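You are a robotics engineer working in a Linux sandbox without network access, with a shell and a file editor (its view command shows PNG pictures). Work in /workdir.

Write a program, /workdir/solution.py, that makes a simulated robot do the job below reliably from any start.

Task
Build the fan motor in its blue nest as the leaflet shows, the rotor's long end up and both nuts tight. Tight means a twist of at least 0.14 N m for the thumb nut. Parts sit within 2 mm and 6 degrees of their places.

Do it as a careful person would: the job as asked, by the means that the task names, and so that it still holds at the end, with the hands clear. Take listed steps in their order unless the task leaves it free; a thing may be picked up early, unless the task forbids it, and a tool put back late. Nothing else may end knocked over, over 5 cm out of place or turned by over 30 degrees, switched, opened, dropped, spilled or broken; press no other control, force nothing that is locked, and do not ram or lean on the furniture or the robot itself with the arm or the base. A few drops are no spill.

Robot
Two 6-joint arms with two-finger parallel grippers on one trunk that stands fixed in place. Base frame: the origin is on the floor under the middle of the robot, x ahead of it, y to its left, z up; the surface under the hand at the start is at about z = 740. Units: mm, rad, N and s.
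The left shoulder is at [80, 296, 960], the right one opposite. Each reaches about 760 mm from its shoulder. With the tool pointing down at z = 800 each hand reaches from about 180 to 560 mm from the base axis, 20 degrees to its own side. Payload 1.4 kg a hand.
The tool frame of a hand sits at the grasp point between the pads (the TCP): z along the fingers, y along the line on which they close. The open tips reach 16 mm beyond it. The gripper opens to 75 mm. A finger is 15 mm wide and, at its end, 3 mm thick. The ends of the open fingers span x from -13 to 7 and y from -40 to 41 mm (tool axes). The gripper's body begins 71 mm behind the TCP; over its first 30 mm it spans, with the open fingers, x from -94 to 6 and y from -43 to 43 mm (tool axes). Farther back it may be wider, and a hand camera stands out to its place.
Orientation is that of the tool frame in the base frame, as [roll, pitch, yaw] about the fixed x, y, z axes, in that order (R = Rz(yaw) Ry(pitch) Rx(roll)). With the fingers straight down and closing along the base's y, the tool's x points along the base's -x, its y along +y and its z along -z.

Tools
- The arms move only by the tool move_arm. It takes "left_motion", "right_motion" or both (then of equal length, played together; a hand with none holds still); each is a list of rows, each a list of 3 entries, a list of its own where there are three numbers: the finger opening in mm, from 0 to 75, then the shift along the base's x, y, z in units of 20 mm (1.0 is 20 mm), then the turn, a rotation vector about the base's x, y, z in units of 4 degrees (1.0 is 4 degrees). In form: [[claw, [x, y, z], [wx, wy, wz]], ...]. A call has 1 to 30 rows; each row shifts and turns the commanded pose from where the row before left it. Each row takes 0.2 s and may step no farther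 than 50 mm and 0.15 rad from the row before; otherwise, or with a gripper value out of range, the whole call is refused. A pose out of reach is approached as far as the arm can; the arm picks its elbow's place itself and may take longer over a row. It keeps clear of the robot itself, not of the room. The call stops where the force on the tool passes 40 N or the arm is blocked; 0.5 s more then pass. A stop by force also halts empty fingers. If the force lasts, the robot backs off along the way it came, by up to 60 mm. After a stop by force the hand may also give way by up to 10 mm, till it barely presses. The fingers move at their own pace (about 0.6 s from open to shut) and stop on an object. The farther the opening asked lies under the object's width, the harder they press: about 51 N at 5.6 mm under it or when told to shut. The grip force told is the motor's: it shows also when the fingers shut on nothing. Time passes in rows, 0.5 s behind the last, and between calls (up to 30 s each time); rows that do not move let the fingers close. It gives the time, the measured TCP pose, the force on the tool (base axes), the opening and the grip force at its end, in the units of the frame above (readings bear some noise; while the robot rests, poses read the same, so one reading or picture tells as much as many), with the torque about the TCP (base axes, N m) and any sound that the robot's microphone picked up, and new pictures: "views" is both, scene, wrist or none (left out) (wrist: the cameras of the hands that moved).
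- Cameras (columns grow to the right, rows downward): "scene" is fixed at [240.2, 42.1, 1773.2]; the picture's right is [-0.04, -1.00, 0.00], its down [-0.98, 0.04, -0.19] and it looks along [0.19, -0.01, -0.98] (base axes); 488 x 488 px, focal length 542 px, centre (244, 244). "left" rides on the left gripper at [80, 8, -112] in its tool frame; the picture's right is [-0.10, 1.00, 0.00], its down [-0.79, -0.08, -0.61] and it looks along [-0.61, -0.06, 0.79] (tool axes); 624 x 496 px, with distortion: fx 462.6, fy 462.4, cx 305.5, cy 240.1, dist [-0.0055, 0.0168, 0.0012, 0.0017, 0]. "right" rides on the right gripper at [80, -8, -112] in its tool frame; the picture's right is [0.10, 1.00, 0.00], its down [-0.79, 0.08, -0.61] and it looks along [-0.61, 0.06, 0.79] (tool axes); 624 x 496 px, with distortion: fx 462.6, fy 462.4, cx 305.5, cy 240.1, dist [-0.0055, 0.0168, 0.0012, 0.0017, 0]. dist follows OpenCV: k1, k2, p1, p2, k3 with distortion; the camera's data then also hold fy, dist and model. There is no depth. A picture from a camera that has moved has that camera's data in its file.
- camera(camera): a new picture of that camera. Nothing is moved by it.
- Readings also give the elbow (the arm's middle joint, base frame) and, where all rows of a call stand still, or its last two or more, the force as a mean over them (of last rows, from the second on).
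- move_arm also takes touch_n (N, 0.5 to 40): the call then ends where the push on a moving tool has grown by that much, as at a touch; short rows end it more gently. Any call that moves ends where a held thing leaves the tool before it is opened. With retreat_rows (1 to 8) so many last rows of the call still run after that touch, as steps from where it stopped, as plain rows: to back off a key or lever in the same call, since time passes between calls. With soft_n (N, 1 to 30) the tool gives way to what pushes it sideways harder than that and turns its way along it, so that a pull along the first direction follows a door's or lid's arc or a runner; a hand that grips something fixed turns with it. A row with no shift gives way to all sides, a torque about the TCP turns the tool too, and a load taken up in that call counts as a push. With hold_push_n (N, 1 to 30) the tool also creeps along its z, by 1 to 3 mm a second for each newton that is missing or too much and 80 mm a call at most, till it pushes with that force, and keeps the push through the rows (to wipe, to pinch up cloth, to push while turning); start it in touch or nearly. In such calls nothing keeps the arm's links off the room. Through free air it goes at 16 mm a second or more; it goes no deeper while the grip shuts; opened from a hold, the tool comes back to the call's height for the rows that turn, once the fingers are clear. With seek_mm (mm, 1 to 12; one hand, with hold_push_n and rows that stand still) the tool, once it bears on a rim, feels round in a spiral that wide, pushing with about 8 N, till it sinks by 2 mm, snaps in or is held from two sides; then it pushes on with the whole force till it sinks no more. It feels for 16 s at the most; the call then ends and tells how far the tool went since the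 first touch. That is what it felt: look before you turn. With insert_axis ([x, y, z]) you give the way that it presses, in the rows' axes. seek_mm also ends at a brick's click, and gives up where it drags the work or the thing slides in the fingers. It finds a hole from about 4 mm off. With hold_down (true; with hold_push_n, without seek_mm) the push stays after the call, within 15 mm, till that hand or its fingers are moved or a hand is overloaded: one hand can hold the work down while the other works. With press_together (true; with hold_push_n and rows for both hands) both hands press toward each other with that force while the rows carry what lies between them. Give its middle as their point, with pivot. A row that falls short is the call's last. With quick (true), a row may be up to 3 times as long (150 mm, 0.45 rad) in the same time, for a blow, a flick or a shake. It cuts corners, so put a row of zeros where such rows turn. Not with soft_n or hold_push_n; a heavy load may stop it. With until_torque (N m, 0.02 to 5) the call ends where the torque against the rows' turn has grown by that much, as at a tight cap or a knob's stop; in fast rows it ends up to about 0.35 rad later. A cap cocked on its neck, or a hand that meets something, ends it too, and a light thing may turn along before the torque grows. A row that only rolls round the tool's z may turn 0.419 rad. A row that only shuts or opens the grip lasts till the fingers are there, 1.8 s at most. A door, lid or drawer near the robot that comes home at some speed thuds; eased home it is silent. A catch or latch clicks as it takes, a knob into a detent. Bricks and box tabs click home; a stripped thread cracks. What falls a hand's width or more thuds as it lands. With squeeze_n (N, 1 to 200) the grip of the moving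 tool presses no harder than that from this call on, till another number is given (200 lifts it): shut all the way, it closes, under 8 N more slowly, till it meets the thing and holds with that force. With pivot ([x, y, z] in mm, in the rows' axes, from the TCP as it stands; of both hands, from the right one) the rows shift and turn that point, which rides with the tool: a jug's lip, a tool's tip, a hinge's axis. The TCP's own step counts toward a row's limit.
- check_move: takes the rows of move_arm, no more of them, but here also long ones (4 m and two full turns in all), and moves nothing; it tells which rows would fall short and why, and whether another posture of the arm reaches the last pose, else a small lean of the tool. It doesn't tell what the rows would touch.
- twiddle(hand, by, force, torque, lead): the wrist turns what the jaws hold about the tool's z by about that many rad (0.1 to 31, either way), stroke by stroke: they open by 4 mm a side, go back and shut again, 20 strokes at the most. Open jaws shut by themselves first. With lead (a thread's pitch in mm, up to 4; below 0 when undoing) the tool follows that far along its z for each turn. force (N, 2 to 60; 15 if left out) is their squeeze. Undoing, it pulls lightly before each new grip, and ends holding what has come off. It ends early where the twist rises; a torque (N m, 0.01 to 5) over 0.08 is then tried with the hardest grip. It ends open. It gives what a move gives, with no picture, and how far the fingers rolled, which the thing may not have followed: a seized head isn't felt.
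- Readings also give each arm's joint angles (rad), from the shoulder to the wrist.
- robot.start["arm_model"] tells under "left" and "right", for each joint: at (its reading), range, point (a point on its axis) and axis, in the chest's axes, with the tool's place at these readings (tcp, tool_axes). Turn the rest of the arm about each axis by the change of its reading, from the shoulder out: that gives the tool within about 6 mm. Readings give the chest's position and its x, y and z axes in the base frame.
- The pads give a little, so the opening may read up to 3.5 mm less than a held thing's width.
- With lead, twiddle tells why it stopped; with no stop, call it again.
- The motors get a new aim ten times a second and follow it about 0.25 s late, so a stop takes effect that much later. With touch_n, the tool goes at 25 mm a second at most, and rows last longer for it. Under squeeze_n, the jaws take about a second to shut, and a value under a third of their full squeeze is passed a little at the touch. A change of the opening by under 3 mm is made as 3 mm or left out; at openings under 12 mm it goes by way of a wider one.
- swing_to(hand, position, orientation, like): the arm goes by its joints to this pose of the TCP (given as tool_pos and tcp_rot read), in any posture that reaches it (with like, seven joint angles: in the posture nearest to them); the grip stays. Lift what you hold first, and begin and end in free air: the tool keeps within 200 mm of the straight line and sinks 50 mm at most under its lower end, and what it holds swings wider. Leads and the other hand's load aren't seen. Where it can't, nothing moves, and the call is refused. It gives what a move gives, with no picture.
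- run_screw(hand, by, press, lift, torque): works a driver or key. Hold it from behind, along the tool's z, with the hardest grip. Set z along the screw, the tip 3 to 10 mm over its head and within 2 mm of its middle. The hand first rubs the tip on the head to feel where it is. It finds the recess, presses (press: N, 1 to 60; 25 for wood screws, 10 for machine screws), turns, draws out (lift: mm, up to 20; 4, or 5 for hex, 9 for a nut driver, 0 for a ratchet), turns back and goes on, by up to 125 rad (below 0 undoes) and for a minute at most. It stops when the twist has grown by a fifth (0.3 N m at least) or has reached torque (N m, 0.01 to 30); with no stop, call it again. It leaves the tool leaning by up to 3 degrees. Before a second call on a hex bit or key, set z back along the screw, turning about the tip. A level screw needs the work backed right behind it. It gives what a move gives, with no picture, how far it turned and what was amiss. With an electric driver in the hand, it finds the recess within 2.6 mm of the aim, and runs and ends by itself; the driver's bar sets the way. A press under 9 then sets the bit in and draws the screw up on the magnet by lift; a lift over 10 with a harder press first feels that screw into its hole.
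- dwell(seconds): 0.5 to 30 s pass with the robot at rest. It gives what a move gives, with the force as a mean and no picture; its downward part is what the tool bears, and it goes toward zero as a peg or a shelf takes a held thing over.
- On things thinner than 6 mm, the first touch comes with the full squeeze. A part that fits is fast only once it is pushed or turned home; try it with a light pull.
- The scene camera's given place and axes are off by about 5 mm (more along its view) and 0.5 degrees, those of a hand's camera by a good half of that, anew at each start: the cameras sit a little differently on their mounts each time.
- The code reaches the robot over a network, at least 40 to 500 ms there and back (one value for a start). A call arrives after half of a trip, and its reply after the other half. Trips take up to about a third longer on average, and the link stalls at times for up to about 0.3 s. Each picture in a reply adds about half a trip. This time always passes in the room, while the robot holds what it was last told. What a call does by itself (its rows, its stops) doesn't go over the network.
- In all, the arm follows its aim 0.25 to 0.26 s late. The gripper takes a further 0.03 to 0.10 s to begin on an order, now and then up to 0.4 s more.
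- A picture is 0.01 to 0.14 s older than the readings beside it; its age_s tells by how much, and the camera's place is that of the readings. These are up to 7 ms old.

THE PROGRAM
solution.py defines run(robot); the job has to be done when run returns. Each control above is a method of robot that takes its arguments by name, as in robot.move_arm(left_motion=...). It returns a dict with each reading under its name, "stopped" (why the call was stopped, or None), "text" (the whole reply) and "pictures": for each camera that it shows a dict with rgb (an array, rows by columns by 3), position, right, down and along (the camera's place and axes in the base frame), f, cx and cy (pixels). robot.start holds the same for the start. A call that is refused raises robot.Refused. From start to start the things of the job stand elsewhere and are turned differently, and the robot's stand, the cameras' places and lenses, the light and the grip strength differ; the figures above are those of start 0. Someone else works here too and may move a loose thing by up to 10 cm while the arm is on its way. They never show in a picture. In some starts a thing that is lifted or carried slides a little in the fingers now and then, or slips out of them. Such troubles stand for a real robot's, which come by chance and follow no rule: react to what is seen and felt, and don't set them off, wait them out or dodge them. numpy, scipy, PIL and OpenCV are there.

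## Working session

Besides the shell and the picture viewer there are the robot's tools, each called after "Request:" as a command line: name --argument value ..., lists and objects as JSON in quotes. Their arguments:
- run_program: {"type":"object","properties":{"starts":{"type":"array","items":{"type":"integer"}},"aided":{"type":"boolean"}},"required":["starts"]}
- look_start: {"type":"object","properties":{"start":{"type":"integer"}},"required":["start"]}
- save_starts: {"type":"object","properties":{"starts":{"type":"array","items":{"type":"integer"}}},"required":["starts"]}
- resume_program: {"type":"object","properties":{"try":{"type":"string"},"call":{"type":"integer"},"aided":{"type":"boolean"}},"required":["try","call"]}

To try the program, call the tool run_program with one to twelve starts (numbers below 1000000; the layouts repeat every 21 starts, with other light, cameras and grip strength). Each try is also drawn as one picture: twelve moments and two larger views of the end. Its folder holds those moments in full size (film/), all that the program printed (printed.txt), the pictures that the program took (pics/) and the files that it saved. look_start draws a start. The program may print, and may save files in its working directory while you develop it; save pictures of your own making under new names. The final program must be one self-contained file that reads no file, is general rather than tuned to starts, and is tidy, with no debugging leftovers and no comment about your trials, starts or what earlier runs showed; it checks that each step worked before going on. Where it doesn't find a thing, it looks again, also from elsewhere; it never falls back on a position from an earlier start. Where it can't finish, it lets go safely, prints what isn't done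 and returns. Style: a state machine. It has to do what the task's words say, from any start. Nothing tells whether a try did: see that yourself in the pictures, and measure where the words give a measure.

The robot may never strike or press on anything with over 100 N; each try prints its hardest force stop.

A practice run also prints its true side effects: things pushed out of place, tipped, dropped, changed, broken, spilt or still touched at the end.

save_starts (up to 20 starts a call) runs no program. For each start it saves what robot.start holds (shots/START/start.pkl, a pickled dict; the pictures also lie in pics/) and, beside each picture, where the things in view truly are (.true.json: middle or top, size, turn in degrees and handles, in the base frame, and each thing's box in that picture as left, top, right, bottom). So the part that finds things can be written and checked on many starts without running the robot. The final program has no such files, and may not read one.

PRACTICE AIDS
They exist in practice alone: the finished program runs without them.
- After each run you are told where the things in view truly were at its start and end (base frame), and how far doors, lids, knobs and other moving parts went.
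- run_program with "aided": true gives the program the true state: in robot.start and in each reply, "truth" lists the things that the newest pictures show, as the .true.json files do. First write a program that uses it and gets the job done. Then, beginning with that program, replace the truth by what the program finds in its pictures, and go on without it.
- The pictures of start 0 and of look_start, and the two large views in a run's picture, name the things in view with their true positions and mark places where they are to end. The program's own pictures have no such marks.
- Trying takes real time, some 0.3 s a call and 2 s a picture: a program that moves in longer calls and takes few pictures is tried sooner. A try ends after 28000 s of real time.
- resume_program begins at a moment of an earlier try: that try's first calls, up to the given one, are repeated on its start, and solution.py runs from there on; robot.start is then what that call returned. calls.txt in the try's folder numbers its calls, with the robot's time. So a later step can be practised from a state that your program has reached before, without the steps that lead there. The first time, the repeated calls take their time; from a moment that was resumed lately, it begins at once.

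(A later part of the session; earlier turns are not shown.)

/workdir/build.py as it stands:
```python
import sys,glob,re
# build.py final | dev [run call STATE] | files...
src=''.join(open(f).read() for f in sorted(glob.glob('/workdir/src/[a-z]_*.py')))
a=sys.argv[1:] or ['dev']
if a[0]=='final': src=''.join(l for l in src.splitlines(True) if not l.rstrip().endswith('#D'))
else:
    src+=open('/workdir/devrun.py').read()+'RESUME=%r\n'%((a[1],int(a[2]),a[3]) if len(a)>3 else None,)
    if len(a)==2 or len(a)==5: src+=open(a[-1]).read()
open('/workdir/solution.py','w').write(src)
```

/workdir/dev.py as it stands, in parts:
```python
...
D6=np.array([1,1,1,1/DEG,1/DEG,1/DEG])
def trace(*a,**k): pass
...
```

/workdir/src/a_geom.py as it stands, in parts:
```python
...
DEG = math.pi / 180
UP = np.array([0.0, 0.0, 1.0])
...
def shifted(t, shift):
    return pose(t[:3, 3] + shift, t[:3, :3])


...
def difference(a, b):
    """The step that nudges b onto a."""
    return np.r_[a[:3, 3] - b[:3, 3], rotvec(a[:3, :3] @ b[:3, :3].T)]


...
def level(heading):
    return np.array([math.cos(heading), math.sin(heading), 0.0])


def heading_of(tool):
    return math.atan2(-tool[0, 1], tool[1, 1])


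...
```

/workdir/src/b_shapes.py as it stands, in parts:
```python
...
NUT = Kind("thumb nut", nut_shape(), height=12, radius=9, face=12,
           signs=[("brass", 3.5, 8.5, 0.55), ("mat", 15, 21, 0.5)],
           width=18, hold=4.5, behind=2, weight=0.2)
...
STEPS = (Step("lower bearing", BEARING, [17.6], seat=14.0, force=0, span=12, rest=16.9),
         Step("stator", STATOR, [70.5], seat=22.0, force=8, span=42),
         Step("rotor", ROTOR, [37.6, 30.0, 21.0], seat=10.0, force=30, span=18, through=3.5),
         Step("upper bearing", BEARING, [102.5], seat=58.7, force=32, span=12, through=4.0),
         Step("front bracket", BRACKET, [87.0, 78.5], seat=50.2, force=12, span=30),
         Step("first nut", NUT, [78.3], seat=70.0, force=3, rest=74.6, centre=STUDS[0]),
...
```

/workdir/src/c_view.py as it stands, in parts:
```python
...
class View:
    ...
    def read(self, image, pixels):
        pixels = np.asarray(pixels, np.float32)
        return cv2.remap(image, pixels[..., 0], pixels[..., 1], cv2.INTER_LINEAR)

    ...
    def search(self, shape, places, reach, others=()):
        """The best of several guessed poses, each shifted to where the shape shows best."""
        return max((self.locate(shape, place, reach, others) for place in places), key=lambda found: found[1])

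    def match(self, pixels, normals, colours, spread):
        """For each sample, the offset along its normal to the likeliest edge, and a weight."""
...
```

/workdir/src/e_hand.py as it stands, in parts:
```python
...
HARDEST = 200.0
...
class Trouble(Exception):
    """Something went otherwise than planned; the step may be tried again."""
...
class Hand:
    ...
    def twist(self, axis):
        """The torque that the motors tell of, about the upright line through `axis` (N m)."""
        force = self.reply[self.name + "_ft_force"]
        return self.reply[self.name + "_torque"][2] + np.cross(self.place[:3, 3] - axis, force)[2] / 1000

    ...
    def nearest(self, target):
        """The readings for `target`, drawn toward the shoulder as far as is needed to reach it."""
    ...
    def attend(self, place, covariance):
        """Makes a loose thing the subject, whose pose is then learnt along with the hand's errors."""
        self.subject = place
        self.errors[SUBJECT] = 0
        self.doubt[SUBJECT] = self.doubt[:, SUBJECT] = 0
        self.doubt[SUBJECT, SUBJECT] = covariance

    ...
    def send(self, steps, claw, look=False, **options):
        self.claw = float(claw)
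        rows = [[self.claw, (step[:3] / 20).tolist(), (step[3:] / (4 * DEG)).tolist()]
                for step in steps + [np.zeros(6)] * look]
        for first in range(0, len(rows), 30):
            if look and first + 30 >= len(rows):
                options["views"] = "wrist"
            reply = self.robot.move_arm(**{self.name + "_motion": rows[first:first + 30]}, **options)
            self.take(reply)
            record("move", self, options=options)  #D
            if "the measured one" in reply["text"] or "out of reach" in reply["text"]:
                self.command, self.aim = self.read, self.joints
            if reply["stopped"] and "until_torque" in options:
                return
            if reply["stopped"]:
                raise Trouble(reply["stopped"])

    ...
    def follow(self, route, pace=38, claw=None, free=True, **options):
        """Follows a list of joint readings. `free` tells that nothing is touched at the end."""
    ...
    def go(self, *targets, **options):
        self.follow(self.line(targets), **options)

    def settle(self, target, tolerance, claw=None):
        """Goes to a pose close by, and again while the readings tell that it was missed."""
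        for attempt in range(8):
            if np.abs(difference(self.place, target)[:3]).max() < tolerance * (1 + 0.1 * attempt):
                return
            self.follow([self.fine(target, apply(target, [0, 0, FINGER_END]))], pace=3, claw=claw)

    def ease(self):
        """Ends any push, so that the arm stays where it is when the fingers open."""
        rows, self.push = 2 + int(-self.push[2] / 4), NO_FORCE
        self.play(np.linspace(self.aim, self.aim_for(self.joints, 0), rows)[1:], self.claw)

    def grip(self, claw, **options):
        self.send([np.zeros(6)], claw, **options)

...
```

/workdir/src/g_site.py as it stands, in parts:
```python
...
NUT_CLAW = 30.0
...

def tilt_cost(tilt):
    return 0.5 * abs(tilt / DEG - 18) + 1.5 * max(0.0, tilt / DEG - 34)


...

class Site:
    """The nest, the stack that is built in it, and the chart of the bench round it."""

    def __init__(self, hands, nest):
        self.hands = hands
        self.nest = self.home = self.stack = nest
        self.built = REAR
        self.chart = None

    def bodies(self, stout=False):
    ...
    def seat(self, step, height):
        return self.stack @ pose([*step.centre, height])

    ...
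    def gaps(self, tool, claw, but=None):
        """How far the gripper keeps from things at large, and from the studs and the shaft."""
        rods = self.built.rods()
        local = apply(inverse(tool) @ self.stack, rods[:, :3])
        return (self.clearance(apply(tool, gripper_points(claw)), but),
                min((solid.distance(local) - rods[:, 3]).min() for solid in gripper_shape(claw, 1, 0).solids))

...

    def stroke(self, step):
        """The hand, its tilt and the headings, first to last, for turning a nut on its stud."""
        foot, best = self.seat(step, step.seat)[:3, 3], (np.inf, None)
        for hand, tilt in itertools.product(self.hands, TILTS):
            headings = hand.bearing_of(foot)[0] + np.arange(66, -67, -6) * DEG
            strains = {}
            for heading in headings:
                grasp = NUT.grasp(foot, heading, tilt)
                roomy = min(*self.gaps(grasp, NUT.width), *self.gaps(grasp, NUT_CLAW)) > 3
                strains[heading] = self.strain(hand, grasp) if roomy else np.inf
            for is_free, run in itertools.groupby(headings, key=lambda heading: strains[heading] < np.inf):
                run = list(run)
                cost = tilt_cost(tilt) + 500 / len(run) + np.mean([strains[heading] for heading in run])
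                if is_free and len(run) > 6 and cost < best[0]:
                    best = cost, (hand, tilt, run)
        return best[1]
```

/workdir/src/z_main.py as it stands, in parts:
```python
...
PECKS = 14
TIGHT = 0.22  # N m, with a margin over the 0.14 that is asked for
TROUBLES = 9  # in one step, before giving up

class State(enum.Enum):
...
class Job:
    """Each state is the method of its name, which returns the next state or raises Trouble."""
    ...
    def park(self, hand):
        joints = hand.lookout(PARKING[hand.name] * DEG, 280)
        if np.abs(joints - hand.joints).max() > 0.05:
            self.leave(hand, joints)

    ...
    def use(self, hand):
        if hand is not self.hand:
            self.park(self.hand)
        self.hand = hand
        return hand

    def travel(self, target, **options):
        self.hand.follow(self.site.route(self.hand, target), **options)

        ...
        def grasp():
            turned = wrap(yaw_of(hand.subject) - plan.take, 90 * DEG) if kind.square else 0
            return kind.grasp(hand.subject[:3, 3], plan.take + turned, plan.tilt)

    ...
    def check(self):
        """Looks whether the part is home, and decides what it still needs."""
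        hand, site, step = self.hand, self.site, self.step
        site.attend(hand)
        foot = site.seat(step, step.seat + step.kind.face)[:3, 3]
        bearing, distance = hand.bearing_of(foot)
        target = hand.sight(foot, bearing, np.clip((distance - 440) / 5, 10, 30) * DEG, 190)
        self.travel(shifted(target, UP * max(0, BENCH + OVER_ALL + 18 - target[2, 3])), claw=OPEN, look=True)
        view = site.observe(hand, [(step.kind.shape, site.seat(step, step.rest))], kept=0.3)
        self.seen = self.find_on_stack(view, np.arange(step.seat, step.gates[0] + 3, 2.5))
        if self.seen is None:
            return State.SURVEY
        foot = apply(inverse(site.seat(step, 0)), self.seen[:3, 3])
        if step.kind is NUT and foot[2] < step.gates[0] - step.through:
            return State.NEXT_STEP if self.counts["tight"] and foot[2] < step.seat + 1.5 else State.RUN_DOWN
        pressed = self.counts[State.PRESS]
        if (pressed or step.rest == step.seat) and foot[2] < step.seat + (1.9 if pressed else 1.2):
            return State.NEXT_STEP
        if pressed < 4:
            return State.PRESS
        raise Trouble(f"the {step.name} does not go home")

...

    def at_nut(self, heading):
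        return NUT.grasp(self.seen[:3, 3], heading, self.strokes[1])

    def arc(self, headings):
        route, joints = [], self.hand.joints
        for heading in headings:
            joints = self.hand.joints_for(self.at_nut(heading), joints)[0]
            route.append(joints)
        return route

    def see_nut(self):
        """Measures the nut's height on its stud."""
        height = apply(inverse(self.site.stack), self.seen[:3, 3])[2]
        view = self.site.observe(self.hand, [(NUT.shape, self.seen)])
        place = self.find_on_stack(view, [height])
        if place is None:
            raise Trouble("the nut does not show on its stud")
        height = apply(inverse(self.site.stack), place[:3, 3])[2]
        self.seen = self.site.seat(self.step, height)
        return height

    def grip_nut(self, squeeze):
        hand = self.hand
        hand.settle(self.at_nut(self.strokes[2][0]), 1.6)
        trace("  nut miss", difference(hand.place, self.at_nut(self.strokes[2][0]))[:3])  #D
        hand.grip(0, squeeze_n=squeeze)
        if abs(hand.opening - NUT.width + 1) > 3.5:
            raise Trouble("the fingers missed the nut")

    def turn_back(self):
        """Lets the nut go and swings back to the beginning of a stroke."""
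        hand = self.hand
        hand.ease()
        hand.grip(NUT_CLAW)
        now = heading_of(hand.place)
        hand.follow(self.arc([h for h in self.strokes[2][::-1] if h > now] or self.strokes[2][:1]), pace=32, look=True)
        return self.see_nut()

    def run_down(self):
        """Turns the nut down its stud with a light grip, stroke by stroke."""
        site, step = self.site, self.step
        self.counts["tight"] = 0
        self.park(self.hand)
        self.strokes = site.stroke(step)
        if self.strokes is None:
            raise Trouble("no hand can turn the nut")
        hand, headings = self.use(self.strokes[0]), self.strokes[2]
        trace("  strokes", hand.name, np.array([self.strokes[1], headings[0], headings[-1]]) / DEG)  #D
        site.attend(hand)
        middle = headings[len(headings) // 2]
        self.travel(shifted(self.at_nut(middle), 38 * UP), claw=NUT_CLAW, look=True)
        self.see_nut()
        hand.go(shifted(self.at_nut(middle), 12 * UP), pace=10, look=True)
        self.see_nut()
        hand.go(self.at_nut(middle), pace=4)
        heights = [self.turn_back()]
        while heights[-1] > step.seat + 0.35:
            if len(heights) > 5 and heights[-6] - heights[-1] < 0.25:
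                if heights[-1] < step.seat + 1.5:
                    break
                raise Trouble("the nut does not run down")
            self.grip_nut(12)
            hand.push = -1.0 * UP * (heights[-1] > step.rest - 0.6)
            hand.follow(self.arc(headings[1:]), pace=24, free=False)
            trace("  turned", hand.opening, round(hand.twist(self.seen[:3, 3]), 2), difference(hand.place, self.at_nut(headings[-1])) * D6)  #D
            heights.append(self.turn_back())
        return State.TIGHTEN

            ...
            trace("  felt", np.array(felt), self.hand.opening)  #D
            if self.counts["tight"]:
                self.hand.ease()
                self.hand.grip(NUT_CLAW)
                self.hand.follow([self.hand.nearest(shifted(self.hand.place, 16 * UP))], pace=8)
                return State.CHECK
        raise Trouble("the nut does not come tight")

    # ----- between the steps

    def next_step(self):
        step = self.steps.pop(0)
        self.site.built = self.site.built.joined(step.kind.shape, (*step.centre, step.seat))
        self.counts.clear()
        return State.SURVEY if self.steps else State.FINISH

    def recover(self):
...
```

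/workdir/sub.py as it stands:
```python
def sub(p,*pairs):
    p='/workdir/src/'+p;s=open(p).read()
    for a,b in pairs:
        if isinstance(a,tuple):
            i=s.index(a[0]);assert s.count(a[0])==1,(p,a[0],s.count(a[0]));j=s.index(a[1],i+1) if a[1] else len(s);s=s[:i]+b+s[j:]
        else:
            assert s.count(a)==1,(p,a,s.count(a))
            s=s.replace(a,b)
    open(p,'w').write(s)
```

```bash
cd /workdir && python - <<'E'
from sub import sub
sub('e_hand.py',('''            if reply["stopped"] and "until_torque" in options:
                return
''','''            if "torque grew" in (reply["stopped"] or ""):
                return
'''))
sub('g_site.py',('''class Site:
''','''def turning(foot, heading, tilt):
    """The tool's pose for turning a nut, with its rim well within the pads."""
    return NUT.grasp(foot - UP - 2 * level(heading), heading, tilt)


class Site:
'''),
('''def tilt_cost(tilt):''','''Strokes = collections.namedtuple("Strokes", "hand tilt headings")


def tilt_cost(tilt):'''),
('''    def stroke(self, step):''','''    def strokes(self, step):'''),
('''                grasp = NUT.grasp(foot, heading, tilt)
                roomy = min(*self.gaps(grasp, NUT.width), *self.gaps(grasp, NUT_CLAW)) > 3
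''','''                grasp = turning(foot, heading, tilt)
                roomy = min(*self.gaps(grasp, NUT.width), *self.gaps(grasp, NUT_CLAW)) > 3
'''),
('best = cost, (hand, tilt, run)','best = cost, Strokes(hand, tilt, run)'))
sub('z_main.py',
('''TIGHT = 0.22  # N m, with a margin over the 0.14 that is asked for
''','''PITCH = 0.8  # of the studs' thread (mm)
LAST_TURNS = 2.4  # a nut this near to its seat is turned with the hardest grip (mm)
STOP_TWIST, TIGHT = 0.25, 0.2  # N m, with a margin over the 0.14 that is asked for
'''),
('foot[2] < step.seat + 1.5 else','foot[2] < step.seat + LAST_TURNS else'),
(('    def at_nut(self, heading):','    def arc('),'''    def at_nut(self, heading):
        return turning(self.seen[:3, 3], heading, self.strokes.tilt)

    def strokes_for(self, way):
        """How many strokes take the nut this far down its thread."""
        return math.ceil(way / PITCH * 2 * math.pi / np.ptp(self.strokes.headings))

'''),
(('    def grip_nut(self, squeeze):','    # ----- between the steps'),'''    def grip_nut(self, squeeze):
        hand = self.hand
        hand.settle(self.at_nut(self.strokes.headings[0]), 1.6)
        trace("  nut miss", difference(hand.place, self.at_nut(self.strokes.headings[0]))[:3])  #D
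        hand.grip(0, squeeze_n=squeeze)
        if abs(hand.opening - NUT.width + 1) > 3.5:
            raise Trouble("the fingers missed the nut")

    def turn_back(self):
        """Lets the nut go, swings back to the beginning of a stroke and tells the nut's height."""
        hand, headings = self.hand, self.strokes.headings
        hand.ease()
        hand.grip(NUT_CLAW)
        back = [heading for heading in headings[:0:-1] if heading > heading_of(hand.place)]
        hand.follow(self.arc([*back, headings[0]]), look=True)
        return self.see_nut()

    def run_down(self):
        """Starts the nut on its thread and turns it most of the way down, with a light grip."""
        site, step = self.site, self.step
        self.counts["tight"] = 0
        self.park(self.hand)
        self.strokes = site.strokes(step)
        if self.strokes is None:
            raise Trouble("no hand can turn the nut")
        hand, headings = self.use(self.strokes.hand), self.strokes.headings
        trace("  strokes", hand.name, np.array([self.strokes[1], headings[0], headings[-1]]) / DEG)  #D
        site.attend(hand)
        middle = headings[len(headings) // 2]
        self.travel(shifted(self.at_nut(middle), 38 * UP), claw=NUT_CLAW, look=True)
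        self.see_nut()
        hand.go(shifted(self.at_nut(middle), 12 * UP), pace=10, look=True)
        self.see_nut()
        hand.go(self.at_nut(middle), pace=4)
        hand.follow(self.arc([heading for heading in headings if heading < middle]), look=True)
        self.see_nut()
        heights, patience = [self.turn_back()], self.strokes_for(1.4)
        while heights[-1] > step.seat + LAST_TURNS:
            if len(heights) > patience and heights[-1 - patience] - heights[-1] < 0.3:
                raise Trouble("the nut does not run down")
            self.grip_nut(14)
            hand.push = -1.0 * UP * (heights[-1] > step.rest - 0.6)
            hand.follow(self.arc(headings[1:]), pace=32, free=False)
            trace("  turned", hand.opening, round(hand.twist(self.seen[:3, 3]), 2), difference(hand.place, self.at_nut(headings[-1])) * D6)  #D
            heights.append(self.turn_back())
        return State.TIGHTEN

    def feel_twist(self):
        """Turns a little way in steps, and tells the twist that is read once the play is taken up."""
        twists = []
        for joints in self.arc(self.strokes.headings[0] - np.array([6, 10, 14, 18]) * DEG):
            self.hand.follow([joints], pace=14, free=False)
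            twists.append(self.hand.twist(self.seen[:3, 3]))
        trace("  felt", np.array(twists))  #D
        return float(np.mean(twists[1:]))

    def tighten(self):
        """Turns on until the twist stops the hand, and measures it against that of the empty hand."""
        hand, idle, stopped = self.hand, self.feel_twist(), False
        for _ in range(self.strokes_for(LAST_TURNS + 2) + 3):
            self.turn_back()
            self.grip_nut(HARDEST)
            if not stopped:
                hand.follow(self.arc(self.strokes.headings[1:]), pace=28, free=False, until_torque=STOP_TWIST)
            elif self.feel_twist() - idle > TIGHT:
                break
            stopped = bool(hand.reply["stopped"])
        else:
            raise Trouble("the nut does not come tight")
        self.counts["tight"] = 1
        hand.ease()
        hand.grip(NUT_CLAW)
        hand.follow([hand.nearest(shifted(hand.place, 16 * UP))], pace=8)
        return State.CHECK

'''))
sub('z_main.py',('''        self.seen = self.site.seat(self.step, height)
''','''        self.seen = self.site.seat(self.step, height)
        trace("  yaw", [t["yaw"] for t in self.robot.truth or [] if t["name"] == "thumb nut" and t["centre"][2] > 800], end="")  #D
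'''))
E
sed -i 's/site\.stroke(/site.strokes(/; s/\.stroke(/.strokes(/' t3.py; cat t3.py; python build.py dev 038_start64 466 RUN_DOWN
```

```text
from dev import *
import time
NM={'ball bearing':BEARING,'thumb nut':NUT,'wound stator':STATOR,'rotor':ROTOR,'front motor bracket':BRACKET}
NY=[90,190,40,140,-10,-10,-10,-10,-10,190,190,None]
for k in map(int,sys.argv[1:]):
    s=pickle.load(open(f'shots/{k}/start.pkl','rb'));T=json.load(open(f'shots/{k}/pics/000_scene.true.json'));T=T if isinstance(T,list) else T['things']
    class Rb: start=s
    H=[Hand(Rb,n) for n in ('left','right')]
    for h in H: h.joints=h.lookout(PARKING[h.name]*DEG,280)
    t=[t for t in T if t['name'].startswith('rear')]
    g=blue_patch(View(s['pictures']['scene']))
    n=t[0]['centre'][:2] if t else [round((g[0,3]-35)/50)*50+35,round((g[1,3]+10)/50)*50-10]
    site=Site(H,upright([*n,740]));ch=site.chart=Chart(site.nest,site.bodies(),KINDS);ch.bare[:]=True
    ch.parts=[Part(NM[t['name']],upright([*t['centre'][:2],740],t['yaw']*DEG),1) for t in T if t['name'] in NM]
    cl=np.ones_like(ch.bare,np.uint8);c=cells_of(site.nest[None,:3,3]+[45,-146,0])[0];cl[c[1]-19:c[1]+19,c[0]-12:c[0]+12]=0;ch.room=cv2.distanceTransform(cl,cv2.DIST_L2,3)*CELL
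    out=f'{k} {n} ';t0=time.time()
    for st in STEPS:
        for r in range(3):
            p=site.plan(st,r<2) if ch.of_kind(st.kind) else None
            if p is None: out+='NONE ';break
            out+=f'{p.hand.name[0]}{p.tilt/DEG:.0f}/{p.give/DEG:.0f}c{p.cost:.0f}'+('>' if p.spot is not None else ' ')
            ch.parts.remove(p.part)
            if p.spot is None: break
            ch.parts.append(Part(st.kind,upright(p.spot,p.give),1))
        if st.kind is NUT:
            x=site.strokes(st);out+=f'[{x[0].name[0]}{x[1]/DEG:.0f}:{(x[2][0]-x[2][-1])/DEG:.0f}] ' if x else '[NO] '
        site.built=site.built.joined(st.kind.shape,(*st.centre,st.seat))
    print(out,round(time.time()-t0),flush=True)
```

Request:
resume_program --try "038_start64" --call 466 --aided true

```text
start 64: the program ran to its end; ended at 1396 s after 207 calls; force stops 0; side effects: none; picture: runs/046_start64/film.png
truly, at the start (base frame, mm): ball bearing middle [447.0, 117.0, 743.0], turned 10.0 degrees; ball bearing middle [554.0, 414.0, 743.0], turned 34.0 degrees; wound stator middle [650.0, 172.0, 758.0], turned -180.0 degrees; rotor middle [419.0, 237.0, 786.0], turned -60.0 degrees; front motor bracket middle [553.0, -96.0, 752.0], turned 109.0 degrees; thumb nut middle [331.0, 111.0, 746.0], turned -154.0 degrees; thumb nut middle [543.0, -180.0, 746.0], turned -48.0 degrees; rear motor bracket middle [535.0, 190.0, 783.0], turned -90.0 degrees
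truly, at the end (base frame, mm): wound stator middle [535.0, 189.0, 780.0], turned 179.0 degrees; rotor middle [535.0, 190.0, 796.0], turned -62.0 degrees; front motor bracket middle [534.0, 189.0, 802.0], turned 179.0 degrees; thumb nut middle [558.0, 166.0, 816.0], turned -179.0 degrees; thumb nut middle [512.0, 213.0, 816.0], turned -30.0 degrees; rear motor bracket middle [535.0, 190.0, 783.0], turned -91.0 degrees
The motor is built and both nuts are tight.
```

```bash
cd /workdir && grep -v taken runs/046*/log.txt | grep -vE "nut miss|turned" | cut -c1-200 | head -120
```

```text
== RUN_DOWN first nut call 466 pics 0 t 0 real 0
  strokes left [ 18.     8.72 -81.28]
[0.00/0][0.73/126] on stack 0.97 103 [ 0.    0.58 70.5  -1.34 -0.78 -0.01]
  yaw [-166.0][0.80/10][0.71/241] on stack 0.94 95 [ 0.1   0.75 70.31 -0.98 -0.81  0.  ]
  yaw [-166.0][0.71/35][0.80/302] on stack 0.87 113 [ 0.32  0.33 69.84 -0.17 -0.21 -0.  ]
  yaw [-166.0][0.75/55][0.86/283] on stack 0.91 108 [-0.33  0.39 70.56 -0.49 -0.93 -0.  ]
  yaw [-166.0]
== TIGHTEN first nut call 474 pics 4 t 983.3 real 18
  felt [0.05 0.06 0.08 0.06]
[0.80/54][0.85/279] on stack 0.86 113 [-0.28  0.23 70.5  -1.27 -0.78  0.  ]
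  { 484 stopped in row 6 (left hand): the torque grew by the amount asked; the commanded pose is now the measured one }
[0.96/52][0.82/307] on stack 0.89 114 [-0.31  0.39 70.58 -0.34 -0.69 -0.  ]
  felt [0.31 0.34 0.3  0.21]

== CHECK first nut call 497 pics 6 t 1011.7 real 68
[0.94/32][0.89/190] on stack 0.88 105 [-0.15  0.71 70.81 -0.14 -1.4  -0.01]

== NEXT_STEP first nut call 498 pics 7 t 1013.2 real 69
  truth [('rotor', 535.0, 190.0, 10.0, 0), ('front mot', 535.0, 190.0, 50.0, 0), ('thumb nut', 558.0, 166.0, 70.0, 0), ('thumb nut', 543.0, -180.0, 0.0, 0)]

== SURVEY second nut call 498 pics 7 t 1013.2 real 69
  chart [('thumb nut', 552.0, -185.0)]
  plan right 12.7 [ 552.39 -185.16  740.  ] [18.   15.   43.18] [380.   0. 740.]

== PICK second nut call 504 pics 12 t 1025.6 real 77
  see 0.95 [ 1.23  0.82  0.06 -0.02 -0.02  0.  ] miss [-18.67  -5.13  48.04   0.27  -0.54   0.09]
  see 0.95 [-0.21  0.43  0.26 -0.04 -0.03 -0.01] miss [-4.71 -0.53 14.21  0.23 -0.29  0.21]
  see 0.93 [-0.18 -0.2   0.07 -0.01 -0.03  0.  ] miss [ 0.46  0.52  3.01  0.29 -0.34  0.13]
  see 0.95 [-0.14 -0.44 -0.12 -0.04 -0.03 -0.  ] miss [-0.16  0.06  0.87  0.23 -0.05 -0.01]
  closed 15.8 [ 5.88 -0.63 21.13]
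[h0.97] at [ 5.51 -0.17 21.16]

== SET_DOWN second nut call 513 pics 17 t 1038.7 real 85
[h0.97]
== SURVEY second nut call 520 pics 18 t 1050.5 real 95
  chart [('thumb nut', 377.0, -1.0)]
  plan left 0.6 [377.39  -1.38 740.  ] [ 18.   -45.   -13.86] None

== PICK second nut call 526 pics 23 t 1063.3 real 104
  see 0.99 [ 0.48 -3.36  0.38 -0.03 -0.01  0.  ] miss [-11.9   14.32  50.28  -0.31  -0.3    0.74]
  see 0.94 [-0.7   0.15  0.1  -0.02 -0.02  0.01] miss [-1.95  1.27 14.32 -0.17 -0.22 -0.11]
  see 0.94 [-0.13  0.01 -0.09  0.   -0.01  0.  ] miss [-0.69  0.61  3.72  0.05 -0.02 -0.21]
  see 0.91 [-0.15  0.11 -0.13  0.   -0.02 -0.  ] miss [-0.21  0.28  0.49  0.01 -0.05 -0.24]
  closed 15.6 [ 6.17 -0.13 22.2 ]
[h0.92] at [ 5.83  0.07 22.16]

== INSERT second nut call 534 pics 28 t 1076.8 real 112
[h0.91][0.92/115][0.86/609] hover (6.365167109859644, 125.68532636631085)
[h0.73][0.97/208][0.83/543] -> [97.69] [ 0.  -0.2  0. ] [ 1.7  1.3 98.1] 
[h0.69][0.98/236][0.82/487] -> [88.3] [-0.1  0.6 -0.1] [-0.3  0.7 89. ] 
[h0.65][0.97/245][0.84/449] -> [81.3] [-0.2  0.1 -0.1] [ 1.   0.2 83. ] 
[h0.70][0.97/240][0.82/452] -> [79.8] [-0.5 -0.2 -0.2] [ 1.7 -0.7 81.3] 
[h0.70][0.97/257][0.84/412] -> [79.3 72.3] [-0.4 -0.1 -0. ] [ 0.4 -0.1 77.7] 
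[h0.79][0.98/269][0.82/391] -> [74.69] [-0.2 -0.1  0. ] [-0.5  0.6 75.5] -2.0

== RELEASE second nut call 541 pics 35 t 1091.0 real 137

== CHECK second nut call 544 pics 35 t 1094.5 real 142
[0.98/246][0.86/599] on stack 0.84 104 [ 0.38  0.31 74.71 -0.72 -0.18 -0.  ]

== RUN_DOWN second nut call 545 pics 36 t 1096.0 real 143
  strokes left [ 22.    54.46 -77.54]
[0.96/131][0.87/549] on stack 0.85 111 [ 0.13  0.32 75.04 -0.46 -0.23  0.  ]
  yaw [-179.0, 8.0][0.95/223][0.82/477] on stack 0.88 114 [ 0.3   0.21 74.88 -0.14 -0.26 -0.  ]
  yaw [-179.0, 8.0][0.93/178][0.77/455] on stack 0.87 114 [ 0.52 -0.21 74.39 -0.23 -0.45 -0.01]
  yaw [-179.0, 8.0][0.94/116][0.79/583] on stack 0.82 114 [-0.02  0.23 75.2   0.56 -0.2  -0.  ]
[0.94/107][0.80/577] on stack 0.82 116 [-0.06  0.21 74.96  0.21 -0.62  0.  ]
[0.93/105][0.81/579] on stack 0.9 115 [-0.07  0.5  74.64  0.68 -0.37  0.01]
[0.94/108][0.80/576] on stack 0.9 115 [-0.16  0.44 74.43  0.71 -0.33  0.01]
[0.87/106][0.80/578] on stack 0.9 115 [-0.19  0.46 74.2   0.75 -0.6   0.  ]
[0.96/112][0.81/580] on stack 0.89 115 [-0.18  0.51 73.84  0.54 -0.52  0.  ]
[0.94/113][0.80/581] on stack 0.86 116 [-0.17  0.5  73.56  0.43 -0.91 -0.  ]
[0.86/108][0.80/571] on stack 0.9 115 [-0.17  0.51 73.2   0.82 -0.43  0.  ]
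[0.87/107][0.80/571] on stack 0.9 115 [-0.18  0.41 73.02  0.42 -0.91 -0.01]
[0.94/113][0.79/573] on stack 0.88 116 [-0.18  0.59 72.61  0.83 -0.41  0.01]
[0.94/106][0.82/568] on stack 0.89 115 [-0.26  0.47 72.39  0.59 -0.62  0.  ]
  yaw [-179.0, 126.0]
== TIGHTEN second nut call 612 pics 50 t 1261.3 real 412
  felt [0.1  0.12 0.07 0.16]
[0.91/112][0.78/572] on stack 0.89 116 [-0.2   0.57 72.36  0.65 -0.49  0.01]
[0.92/115][0.80/574] on stack 0.87 115 [-0.24  0.62 72.09  1.06 -0.29  0.01]
[0.95/115][0.79/573] on stack 0.84 116 [-0.21  0.57 71.76  0.58 -0.43  0.01]
[0.96/113][0.81/571] on stack 0.9 116 [-0.19  0.5  71.5   0.28 -0.84 -0.  ]
[0.95/111][0.79/571] on stack 0.91 115 [-0.34  0.57 71.23  0.81 -0.24  0.01]
[0.92/113][0.80/569] on stack 0.89 115 [-0.26  0.52 70.94  0.57 -0.58  0.  ]
[0.94/114][0.79/571] on stack 0.87 115 [-0.25  0.61 70.62  0.92 -0.29  0.01]
  { 658 stopped in row 11 (left hand): the torque grew by the amount asked; the commanded pose is now the measured one }
[0.91/141][0.81/576] on stack 0.79 116 [-0.1   0.46 70.64  0.02 -0.36 -0.  ]
  felt [0.19 0.36 0.34 0.36]

== CHECK second nut call 671 pics 58 t 1390.2 real 715
[0.97/239][0.86/596] on stack 0.91 103 [-0.02  0.39 70.53 -1.37 -0.17 -0.  ]

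== NEXT_STEP second nut call 672 pics 59 t 1392.9 real 718
  truth [('wound sta', 535.0, 189.0, 22.0, 0), ('rotor', 535.0, 190.0, 10.0, 0), ('front mot', 534.0, 189.0, 50.0, 0), ('thumb nut', 558.0, 166.0, 70.0, 0), ('thumb nut', 512.0, 213.0, 70.0, 0), ('rea

== FINISH  call 672 pics 59 t 1392.9 real 718
  truth [('wound sta', 535.0, 189.0, 22.0, 0), ('rotor', 535.0, 190.0, 10.0, 0), ('front mot', 534.0, 189.0, 50.0, 0), ('thumb nut', 558.0, 166.0, 70.0, 0), ('thumb nut', 512.0, 213.0, 70.0, 0), ('rea
```

```bash
cd /workdir && cat > x2.py <<'E'
Job.run_down=lambda job: State.NEXT_STEP
STEPS[5].seat=STEPS[6].seat=74.6
E
python build.py dev x2.py; df -h /workdir | tail -1; du -sh runs
```

```text
/dev/vda        252G  2.0G   80G   3% /
496M	runs
```

Request:
run_program --starts '[86,87,89,90,91,92]' --aided true

```text
start 86: the program ran to its end; ended at 410 s after 213 calls; force stops 0; side effects: none; picture: runs/047_start86/film.png
truly, at the start (base frame, mm): ball bearing middle [653.0, -1.0, 743.0], turned -92.0 degrees; ball bearing middle [451.0, 244.0, 743.0], turned 97.0 degrees; wound stator middle [550.0, 179.0, 758.0], turned 141.0 degrees; rotor middle [651.0, 152.0, 786.0], turned 0.0 degrees; front motor bracket middle [400.0, -45.0, 752.0], turned 44.0 degrees; thumb nut middle [461.0, 170.0, 746.0], turned -140.0 degrees; thumb nut middle [542.0, -231.0, 746.0], turned 5.0 degrees; rear motor bracket middle [535.0, 40.0, 783.0], turned -90.0 degrees
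truly, at the end (base frame, mm): wound stator middle [535.0, 40.0, 780.0], turned -180.0 degrees; rotor middle [535.0, 40.0, 796.0], turned -16.0 degrees; front motor bracket middle [535.0, 40.0, 802.0], turned 90.0 degrees; thumb nut middle [558.0, 17.0, 821.0], turned -142.0 degrees; thumb nut middle [512.0, 63.0, 821.0], turned 25.0 degrees; rear motor bracket middle [535.0, 40.0, 783.0], turned -90.0 degrees
The motor is built and both nuts are tight.

start 87: the program ran to its end; ended at 537 s after 232 calls; force stops 0; side effects: none; picture: runs/047_start87/film.png
truly, at the start (base frame, mm): ball bearing middle [472.0, 294.0, 743.0], turned -137.0 degrees; ball bearing middle [496.0, -4.0, 743.0], turned 70.0 degrees; wound stator middle [631.0, 168.0, 758.0], turned -161.0 degrees; rotor middle [515.0, -62.0, 786.0], turned -133.0 degrees; front motor bracket middle [390.0, -64.0, 752.0], turned 76.0 degrees; thumb nut middle [582.0, 289.0, 746.0], turned -27.0 degrees; thumb nut middle [424.0, 184.0, 746.0], turned -149.0 degrees; rear motor bracket middle [535.0, 140.0, 783.0], turned -90.0 degrees
truly, at the end (base frame, mm): wound stator middle [536.0, 140.0, 780.0], turned -180.0 degrees; rotor middle [535.0, 140.0, 796.0], turned -114.0 degrees; front motor bracket middle [535.0, 140.0, 802.0], turned 91.0 degrees; thumb nut middle [559.0, 117.0, 821.0], turned -38.0 degrees; thumb nut middle [512.0, 163.0, 821.0], turned -148.0 degrees; rear motor bracket middle [535.0, 140.0, 783.0], turned -90.0 degrees
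The motor is built and both nuts are tight.

start 89: the program ran to its end; ended at 205 s after 73 calls; force stops 1, the hardest at 40 N; side effects: mo rear is still touched; picture: runs/047_start89/film.png
truly, at the start (base frame, mm): ball bearing middle [431.0, -84.0, 743.0], turned 134.0 degrees; ball bearing middle [648.0, 218.0, 743.0], turned 31.0 degrees; wound stator middle [393.0, 3.0, 758.0], turned -178.0 degrees; rotor middle [619.0, 61.0, 786.0], turned 45.0 degrees; front motor bracket middle [424.0, -304.0, 752.0], turned -109.0 degrees; thumb nut middle [655.0, -30.0, 746.0], turned -157.0 degrees; thumb nut middle [518.0, -383.0, 746.0], turned 24.0 degrees
truly, at the end (base frame, mm): ball bearing middle [328.0, -307.0, 950.0], turned 108.0 degrees; ball bearing middle [648.0, 218.0, 743.0], turned 31.0 degrees; wound stator middle [393.0, 3.0, 758.0], turned -178.0 degrees; rotor middle [619.0, 61.0, 786.0], turned 45.0 degrees; front motor bracket middle [424.0, -304.0, 752.0], turned -109.0 degrees; thumb nut middle [655.0, -30.0, 746.0], turned -157.0 degrees; thumb nut middle [518.0, -383.0, 746.0], turned 24.0 degrees; rear motor bracket middle [340.0, -305.0, 973.0], turned -127.0 degrees
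Not done: lower bearing, stator, rotor, upper bearing, front bracket, first nut, second nut. Last trouble: the motor does not show as expected.

start 90: the program ran to its end; ended at 937 s after 515 calls; force stops 0; side effects: none; picture: runs/047_start90/film.png
truly, at the start (base frame, mm): ball bearing middle [424.0, -34.0, 743.0], turned -44.0 degrees; ball bearing middle [519.0, 102.0, 743.0], turned 67.0 degrees; wound stator middle [565.0, 215.0, 758.0], turned -113.0 degrees; rotor middle [461.0, 23.0, 786.0], turned -98.0 degrees; front motor bracket middle [548.0, -287.0, 752.0], turned -144.0 degrees; thumb nut middle [431.0, 91.0, 746.0], turned -148.0 degrees; thumb nut middle [600.0, 130.0, 746.0], turned 106.0 degrees; rear motor bracket middle [585.0, -10.0, 783.0], turned -90.0 degrees
truly, at the end (base frame, mm): wound stator middle [584.0, -10.0, 780.0], turned -90.0 degrees; rotor middle [584.0, -10.0, 796.0], turned -107.0 degrees; front motor bracket middle [585.0, -10.0, 802.0], turned -180.0 degrees; thumb nut middle [608.0, -33.0, 821.0], turned -170.0 degrees; thumb nut middle [561.0, 13.0, 821.0], turned 82.0 degrees; rear motor bracket middle [585.0, -10.0, 783.0], turned -90.0 degrees
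The motor is built and both nuts are tight.

start 91: the program ran to its end; ended at 466 s after 253 calls; force stops 0; side effects: none; picture: runs/047_start91/film.png
truly, at the start (base frame, mm): ball bearing middle [628.0, -36.0, 743.0], turned 79.0 degrees; ball bearing middle [508.0, 285.0, 743.0], turned 90.0 degrees; wound stator middle [552.0, 144.0, 758.0], turned 84.0 degrees; rotor middle [653.0, -165.0, 786.0], turned -140.0 degrees; front motor bracket middle [458.0, -261.0, 752.0], turned 138.0 degrees; thumb nut middle [485.0, 122.0, 746.0], turned -124.0 degrees; thumb nut middle [435.0, -109.0, 746.0], turned 109.0 degrees; rear motor bracket middle [535.0, -10.0, 783.0], turned -90.0 degrees
truly, at the end (base frame, mm): wound stator middle [535.0, -10.0, 780.0], turned 90.0 degrees; rotor middle [535.0, -10.0, 796.0], turned -121.0 degrees; front motor bracket middle [535.0, -10.0, 802.0], turned 89.0 degrees; thumb nut middle [512.0, 13.0, 821.0], turned -136.0 degrees; thumb nut middle [558.0, -34.0, 821.0], turned 103.0 degrees; rear motor bracket middle [535.0, -10.0, 783.0], turned -91.0 degrees
The motor is built and both nuts are tight.

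start 92: the program ran to its end; ended at 173 s after 68 calls; force stops 0; side effects: mo rear is still touched; picture: runs/047_start92/film.png
truly, at the start (base frame, mm): ball bearing middle [688.0, 43.0, 743.0], turned -108.0 degrees; ball bearing middle [368.0, 77.0, 743.0], turned 169.0 degrees; wound stator middle [531.0, 164.0, 758.0], turned 123.0 degrees; rotor middle [414.0, 21.0, 786.0], turned 66.0 degrees; front motor bracket middle [426.0, -86.0, 752.0], turned -178.0 degrees; thumb nut middle [465.0, 79.0, 746.0], turned 5.0 degrees; thumb nut middle [368.0, -227.0, 746.0], turned -146.0 degrees; rear motor bracket middle [535.0, -10.0, 783.0], turned -90.0 degrees
truly, at the end (base frame, mm): ball bearing middle [688.0, 43.0, 743.0], turned -108.0 degrees; ball bearing middle [343.0, -298.0, 957.0], turned 110.0 degrees; wound stator middle [531.0, 164.0, 758.0], turned 123.0 degrees; rotor middle [414.0, 21.0, 786.0], turned 66.0 degrees; front motor bracket middle [426.0, -86.0, 752.0], turned -178.0 degrees; thumb nut middle [465.0, 79.0, 746.0], turned 5.0 degrees; thumb nut middle [368.0, -227.0, 746.0], turned -146.0 degrees; rear motor bracket middle [351.0, -299.0, 978.0], turned -136.0 degrees
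Not done: lower bearing, stator, rotor, upper bearing, front bracket, first nut, second nut. Last trouble: the motor does not show as expected.
```

```bash
cd /workdir; for s in 89 92; do grep -v taken runs/047_start$s/log.txt | awk '/== INSERT/{f=1} f' | grep -v truth | cut -c1-170 | head -42; echo ------; done
```

```text
== INSERT lower bearing call 27 pics 21 t 70.4 real 44
[h0.86][0.86/147][0.90/234] hover (6.992739862288555, 96.91478257701385)
[h0.91][0.95/214][0.88/291] -> [68.91] [ 0.5 -0.6 -0.3] [ 1.  -0.6 69.7] 
[h0.91][0.93/283][0.84/231] -> [41.7] [0.3 1.  0.1] [-3.5 -0.9 38.3] 
[h0.94][0.96/296][0.84/208] -> [27.6] [0.7 0.1 0.1] [ 0.6  0.8 29.9] 
[h0.93][0.96/292][0.84/171] -> [20.6] [ 0.5  0.1 -0.1] [ 1.1  0.3 21.5] 
[h0.88][0.97/301][0.91/148] -> [18.6 11.6] [0.5 0.2 0. ] [ 0.   0.3 17.4] 

== RELEASE lower bearing call 33 pics 27 t 85.2 real 61
  pushed 5.0 [-1.1, 0.2, 4.5]

== CHECK lower bearing call 38 pics 27 t 94.1 real 70
[0.94/177][0.88/230] on stack 0.93 164 [ 0.12 -0.01 17.25  0.21 -0.71  0.  ]

== PRESS lower bearing call 39 pics 28 t 96.3 real 72
[0.89/296][0.89/191] press [-2.15  2.49 15.22 -0.3  -0.11  0.19]
[0.98/288][0.81/183] press [-1.69  1.52  4.09 -0.05 -0.11  0.2 ]
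 press [-0.31  0.53  2.44 -0.5  -0.32  0.14]
  { 45 stops so far: 1, the hardest at 40 N | stopped in row 10 (right hand): the force on the tool passed its limit at 40 N (the readings are from after the stop); the c

TROUBLE PRESS stopped in row 10 (right hand): the force on the tool passed its limit at 40 N (the readings are from after the stop); the commanded pose is now the measure

== RECOVER lower bearing call 45 pics 30 t 108.9 real 80
  { 46 stops so far: 1, the hardest at 40 N }
  { 47 stops so far: 1, the hardest at 40 N }

== CHECK lower bearing call 47 pics 30 t 112.7 real 83
  { 48 stops so far: 1, the hardest at 40 N }
[0.71/313][0.26/222]
TROUBLE CHECK the motor does not show as expected

== RECOVER lower bearing call 48 pics 31 t 117.9 real 90
  { 49 stops so far: 1, the hardest at 40 N }
  { 50 stops so far: 1, the hardest at 40 N }

== CHECK lower bearing call 50 pics 31 t 125.4 real 100
  { 51 stops so far: 1, the hardest at 40 N }
[0.68/279][0.29/273]
TROUBLE CHECK the motor does not show as expected

== RECOVER lower bearing call 51 pics 32 t 128.4 real 106
  { 52 stops so far: 1, the hardest at 40 N }
------
== INSERT lower bearing call 27 pics 21 t 59.7 real 43
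[h0.84][0.91/128][0.85/199] hover (5.368540416189842, 96.69895494891375)
[h0.86][0.92/186][0.90/280] -> [68.7] [ 0.1 -0.3 -0.2] [ 2.  -2.1 69.8] 
[h0.88][0.92/247][0.85/234] -> [41.77] [ 0.2 -0.1 -0.2] [ 0.2 -0.5 41.1] 
[h0.94][0.99/294][0.90/182] -> [27.6] [ 0.   0.4 -0.1] [-1.7 -1.1 24.3] 
[h0.94][0.99/285][0.87/186] -> [20.6] [ 0.5 -0.4 -0. ] [ 1.7  1.5 23.9] 
[h0.94][0.99/277][0.89/173] -> [20.6] [0.2 0.1 0.1] [-0.3  0.3 21.4] 
[h0.91][1.00/281][0.95/148] -> [18.6 11.6] [0.1 0.2 0.1] [-0.2  0.3 17.5] 

== RELEASE lower bearing call 34 pics 28 t 73.1 real 56
  pushed 5.0 [-2.2, -2.2, 4.0]

== CHECK lower bearing call 39 pics 28 t 84.8 real 65
[0.67/206][0.21/296]
TROUBLE CHECK the motor does not show as expected

== RECOVER lower bearing call 40 pics 29 t 87.3 real 67

== CHECK lower bearing call 42 pics 29 t 94.7 real 71
[0.69/188][0.12/282]
TROUBLE CHECK the motor does not show as expected

== RECOVER lower bearing call 43 pics 30 t 96.0 real 73

== CHECK lower bearing call 45 pics 30 t 103.5 real 77
[0.68/176][0.22/246]
TROUBLE CHECK the motor does not show as expected

== RECOVER lower bearing call 46 pics 31 t 105.0 real 79

== CHECK lower bearing call 48 pics 31 t 112.9 real 84
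[0.67/161][0.21/263]
TROUBLE CHECK the motor does not show as expected

== RECOVER lower bearing call 49 pics 32 t 115.3 real 86

== CHECK lower bearing call 51 pics 32 t 122.6 real 90
[0.67/174][0.15/284]
TROUBLE CHECK the motor does not show as expected

== RECOVER lower bearing call 52 pics 33 t 124.5 real 92

------
```

```bash
cd /workdir && cat > sm.py <<'E'
import sys,glob,re
# one-line summary of the states of runs
for f in sorted(sum((glob.glob(f'/workdir/runs/{a}*/log.txt') for a in sys.argv[1:]),[])):
    L=open(f).read().split('\n');out=f.split('/')[-2]+':';step=None;last=None;real=''
    S=[(i,re.match(r'== (\w+) (.*) call (\d+) pics (\d+) t (\S+) real (\d+)',l)) for i,l in enumerate(L) if l.startswith('== ')]
    for k,(i,m) in enumerate(S):
        j,n=S[k+1] if k+1<len(S) else (len(L),m)
        if m[2]!=step: step=m[2];out+='\n  '+step+f' @{m[3]}:'
        if m[1] not in('NEXT_STEP',): out+=f' {m[1][:4].lower()}{int(n[3])-int(m[3])}'
        for l in L[i:j]:
            if l.startswith('TROUBLE'): out+=' <<'+l.split(' ',2)[2][:60]+'>>'
            if 'slid' in l: out+='~'
            if re.search(r'\{ \d+ ',l) and 'taken' not in l and 'torque grew' not in l: out+=' {'+l.split('{')[1][:70]+'}'
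        real=m[6]
    print(out,'real',real)
E
python sm.py 047_start86 047_start87 047_start90 047_start91
```

```text
047_start86:
  lower bearing @0: find3 cali11 surv6 pick8 inse6 rele5 chec1 pres9 chec1
  stator @50: surv6 pick7 inse7~ rele5 chec1
  rotor @76: surv6 pick7 inse8~ rele5 chec1
  upper bearing @103: surv6 pick12~ inse7 rele5 chec1
  front bracket @134: surv6 pick7 inse8 rele5 chec1
  first nut @161: surv6 pick7 inse4 rele3 chec1 run_0
  second nut @182: surv6 pick7 inse13 rele3 chec1 run_0
   @212: fini0 real 381
047_start87:
  lower bearing @0: find3 cali11 surv6 pick8 inse8 rele5 chec1 pres10 chec1
  stator @53: surv6 pick1 <<the stator is no longer where it was>> reco2 chec1 surv6 pick7 inse8~ rele5 chec1
  rotor @90: surv6 pick7 inse9 rele5 chec1
  upper bearing @118: surv6 pick8 inse20 rele5 chec1
  front bracket @158: surv6 pick7 inse9 rele5 chec1
  first nut @186: surv6 pick9 inse4 rele3 chec1 run_0
  second nut @209: surv6 pick8 inse4 rele3 chec1 run_0
   @231: fini0 real 489
047_start90:
  lower bearing @0: find3 cali11 surv6 pick7 inse58 <<the lower bearing does not go in>> reco2 inse58 <<the lower bearing does not go in>> reco2 set_8 surv6 pick1 <<the bearing is no longer where it was>> reco2 chec1 surv6 pick8~ inse58 <<the lower bearing does not go in>> reco2 inse58 <<the lower bearing does not go in>> reco2 set_8 surv6 pick9~ inse10 rele5 chec1 pres9 chec1
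  stator @348: surv6 pick7 inse7 rele5 chec1
  rotor @374: surv6 pick7 inse10 rele5 chec1
  upper bearing @403: surv6 pick8 inse21 rele5 chec1
  front bracket @444: surv6 pick7 inse9 rele5 chec1
  first nut @472: surv6 pick7 inse4 rele3 chec1 run_0
  second nut @493: surv6 pick7 inse4 rele3 chec1 run_0
   @514: fini0 real 949
047_start91:
  lower bearing @0: find3 cali11 surv6 pick7 inse22 rele5 chec1 pres8 chec1
  stator @64: surv6 pick8 inse8 rele5 chec1
  rotor @92: surv6 pick10 inse9 rele5 chec1
  upper bearing @123: surv6 pick8 inse7 rele5 chec1
  front bracket @150: surv6 pick1 <<the front bracket is no longer where it was>> reco2 chec1 surv6 pick10 inse9 rele5 chec1
  first nut @191: surv6 pick8 inse14 rele3 chec1 run_0
  second nut @223: surv6 pick7~ inse12~ rele3 chec1 run_0
   @252: fini0 real 452
```

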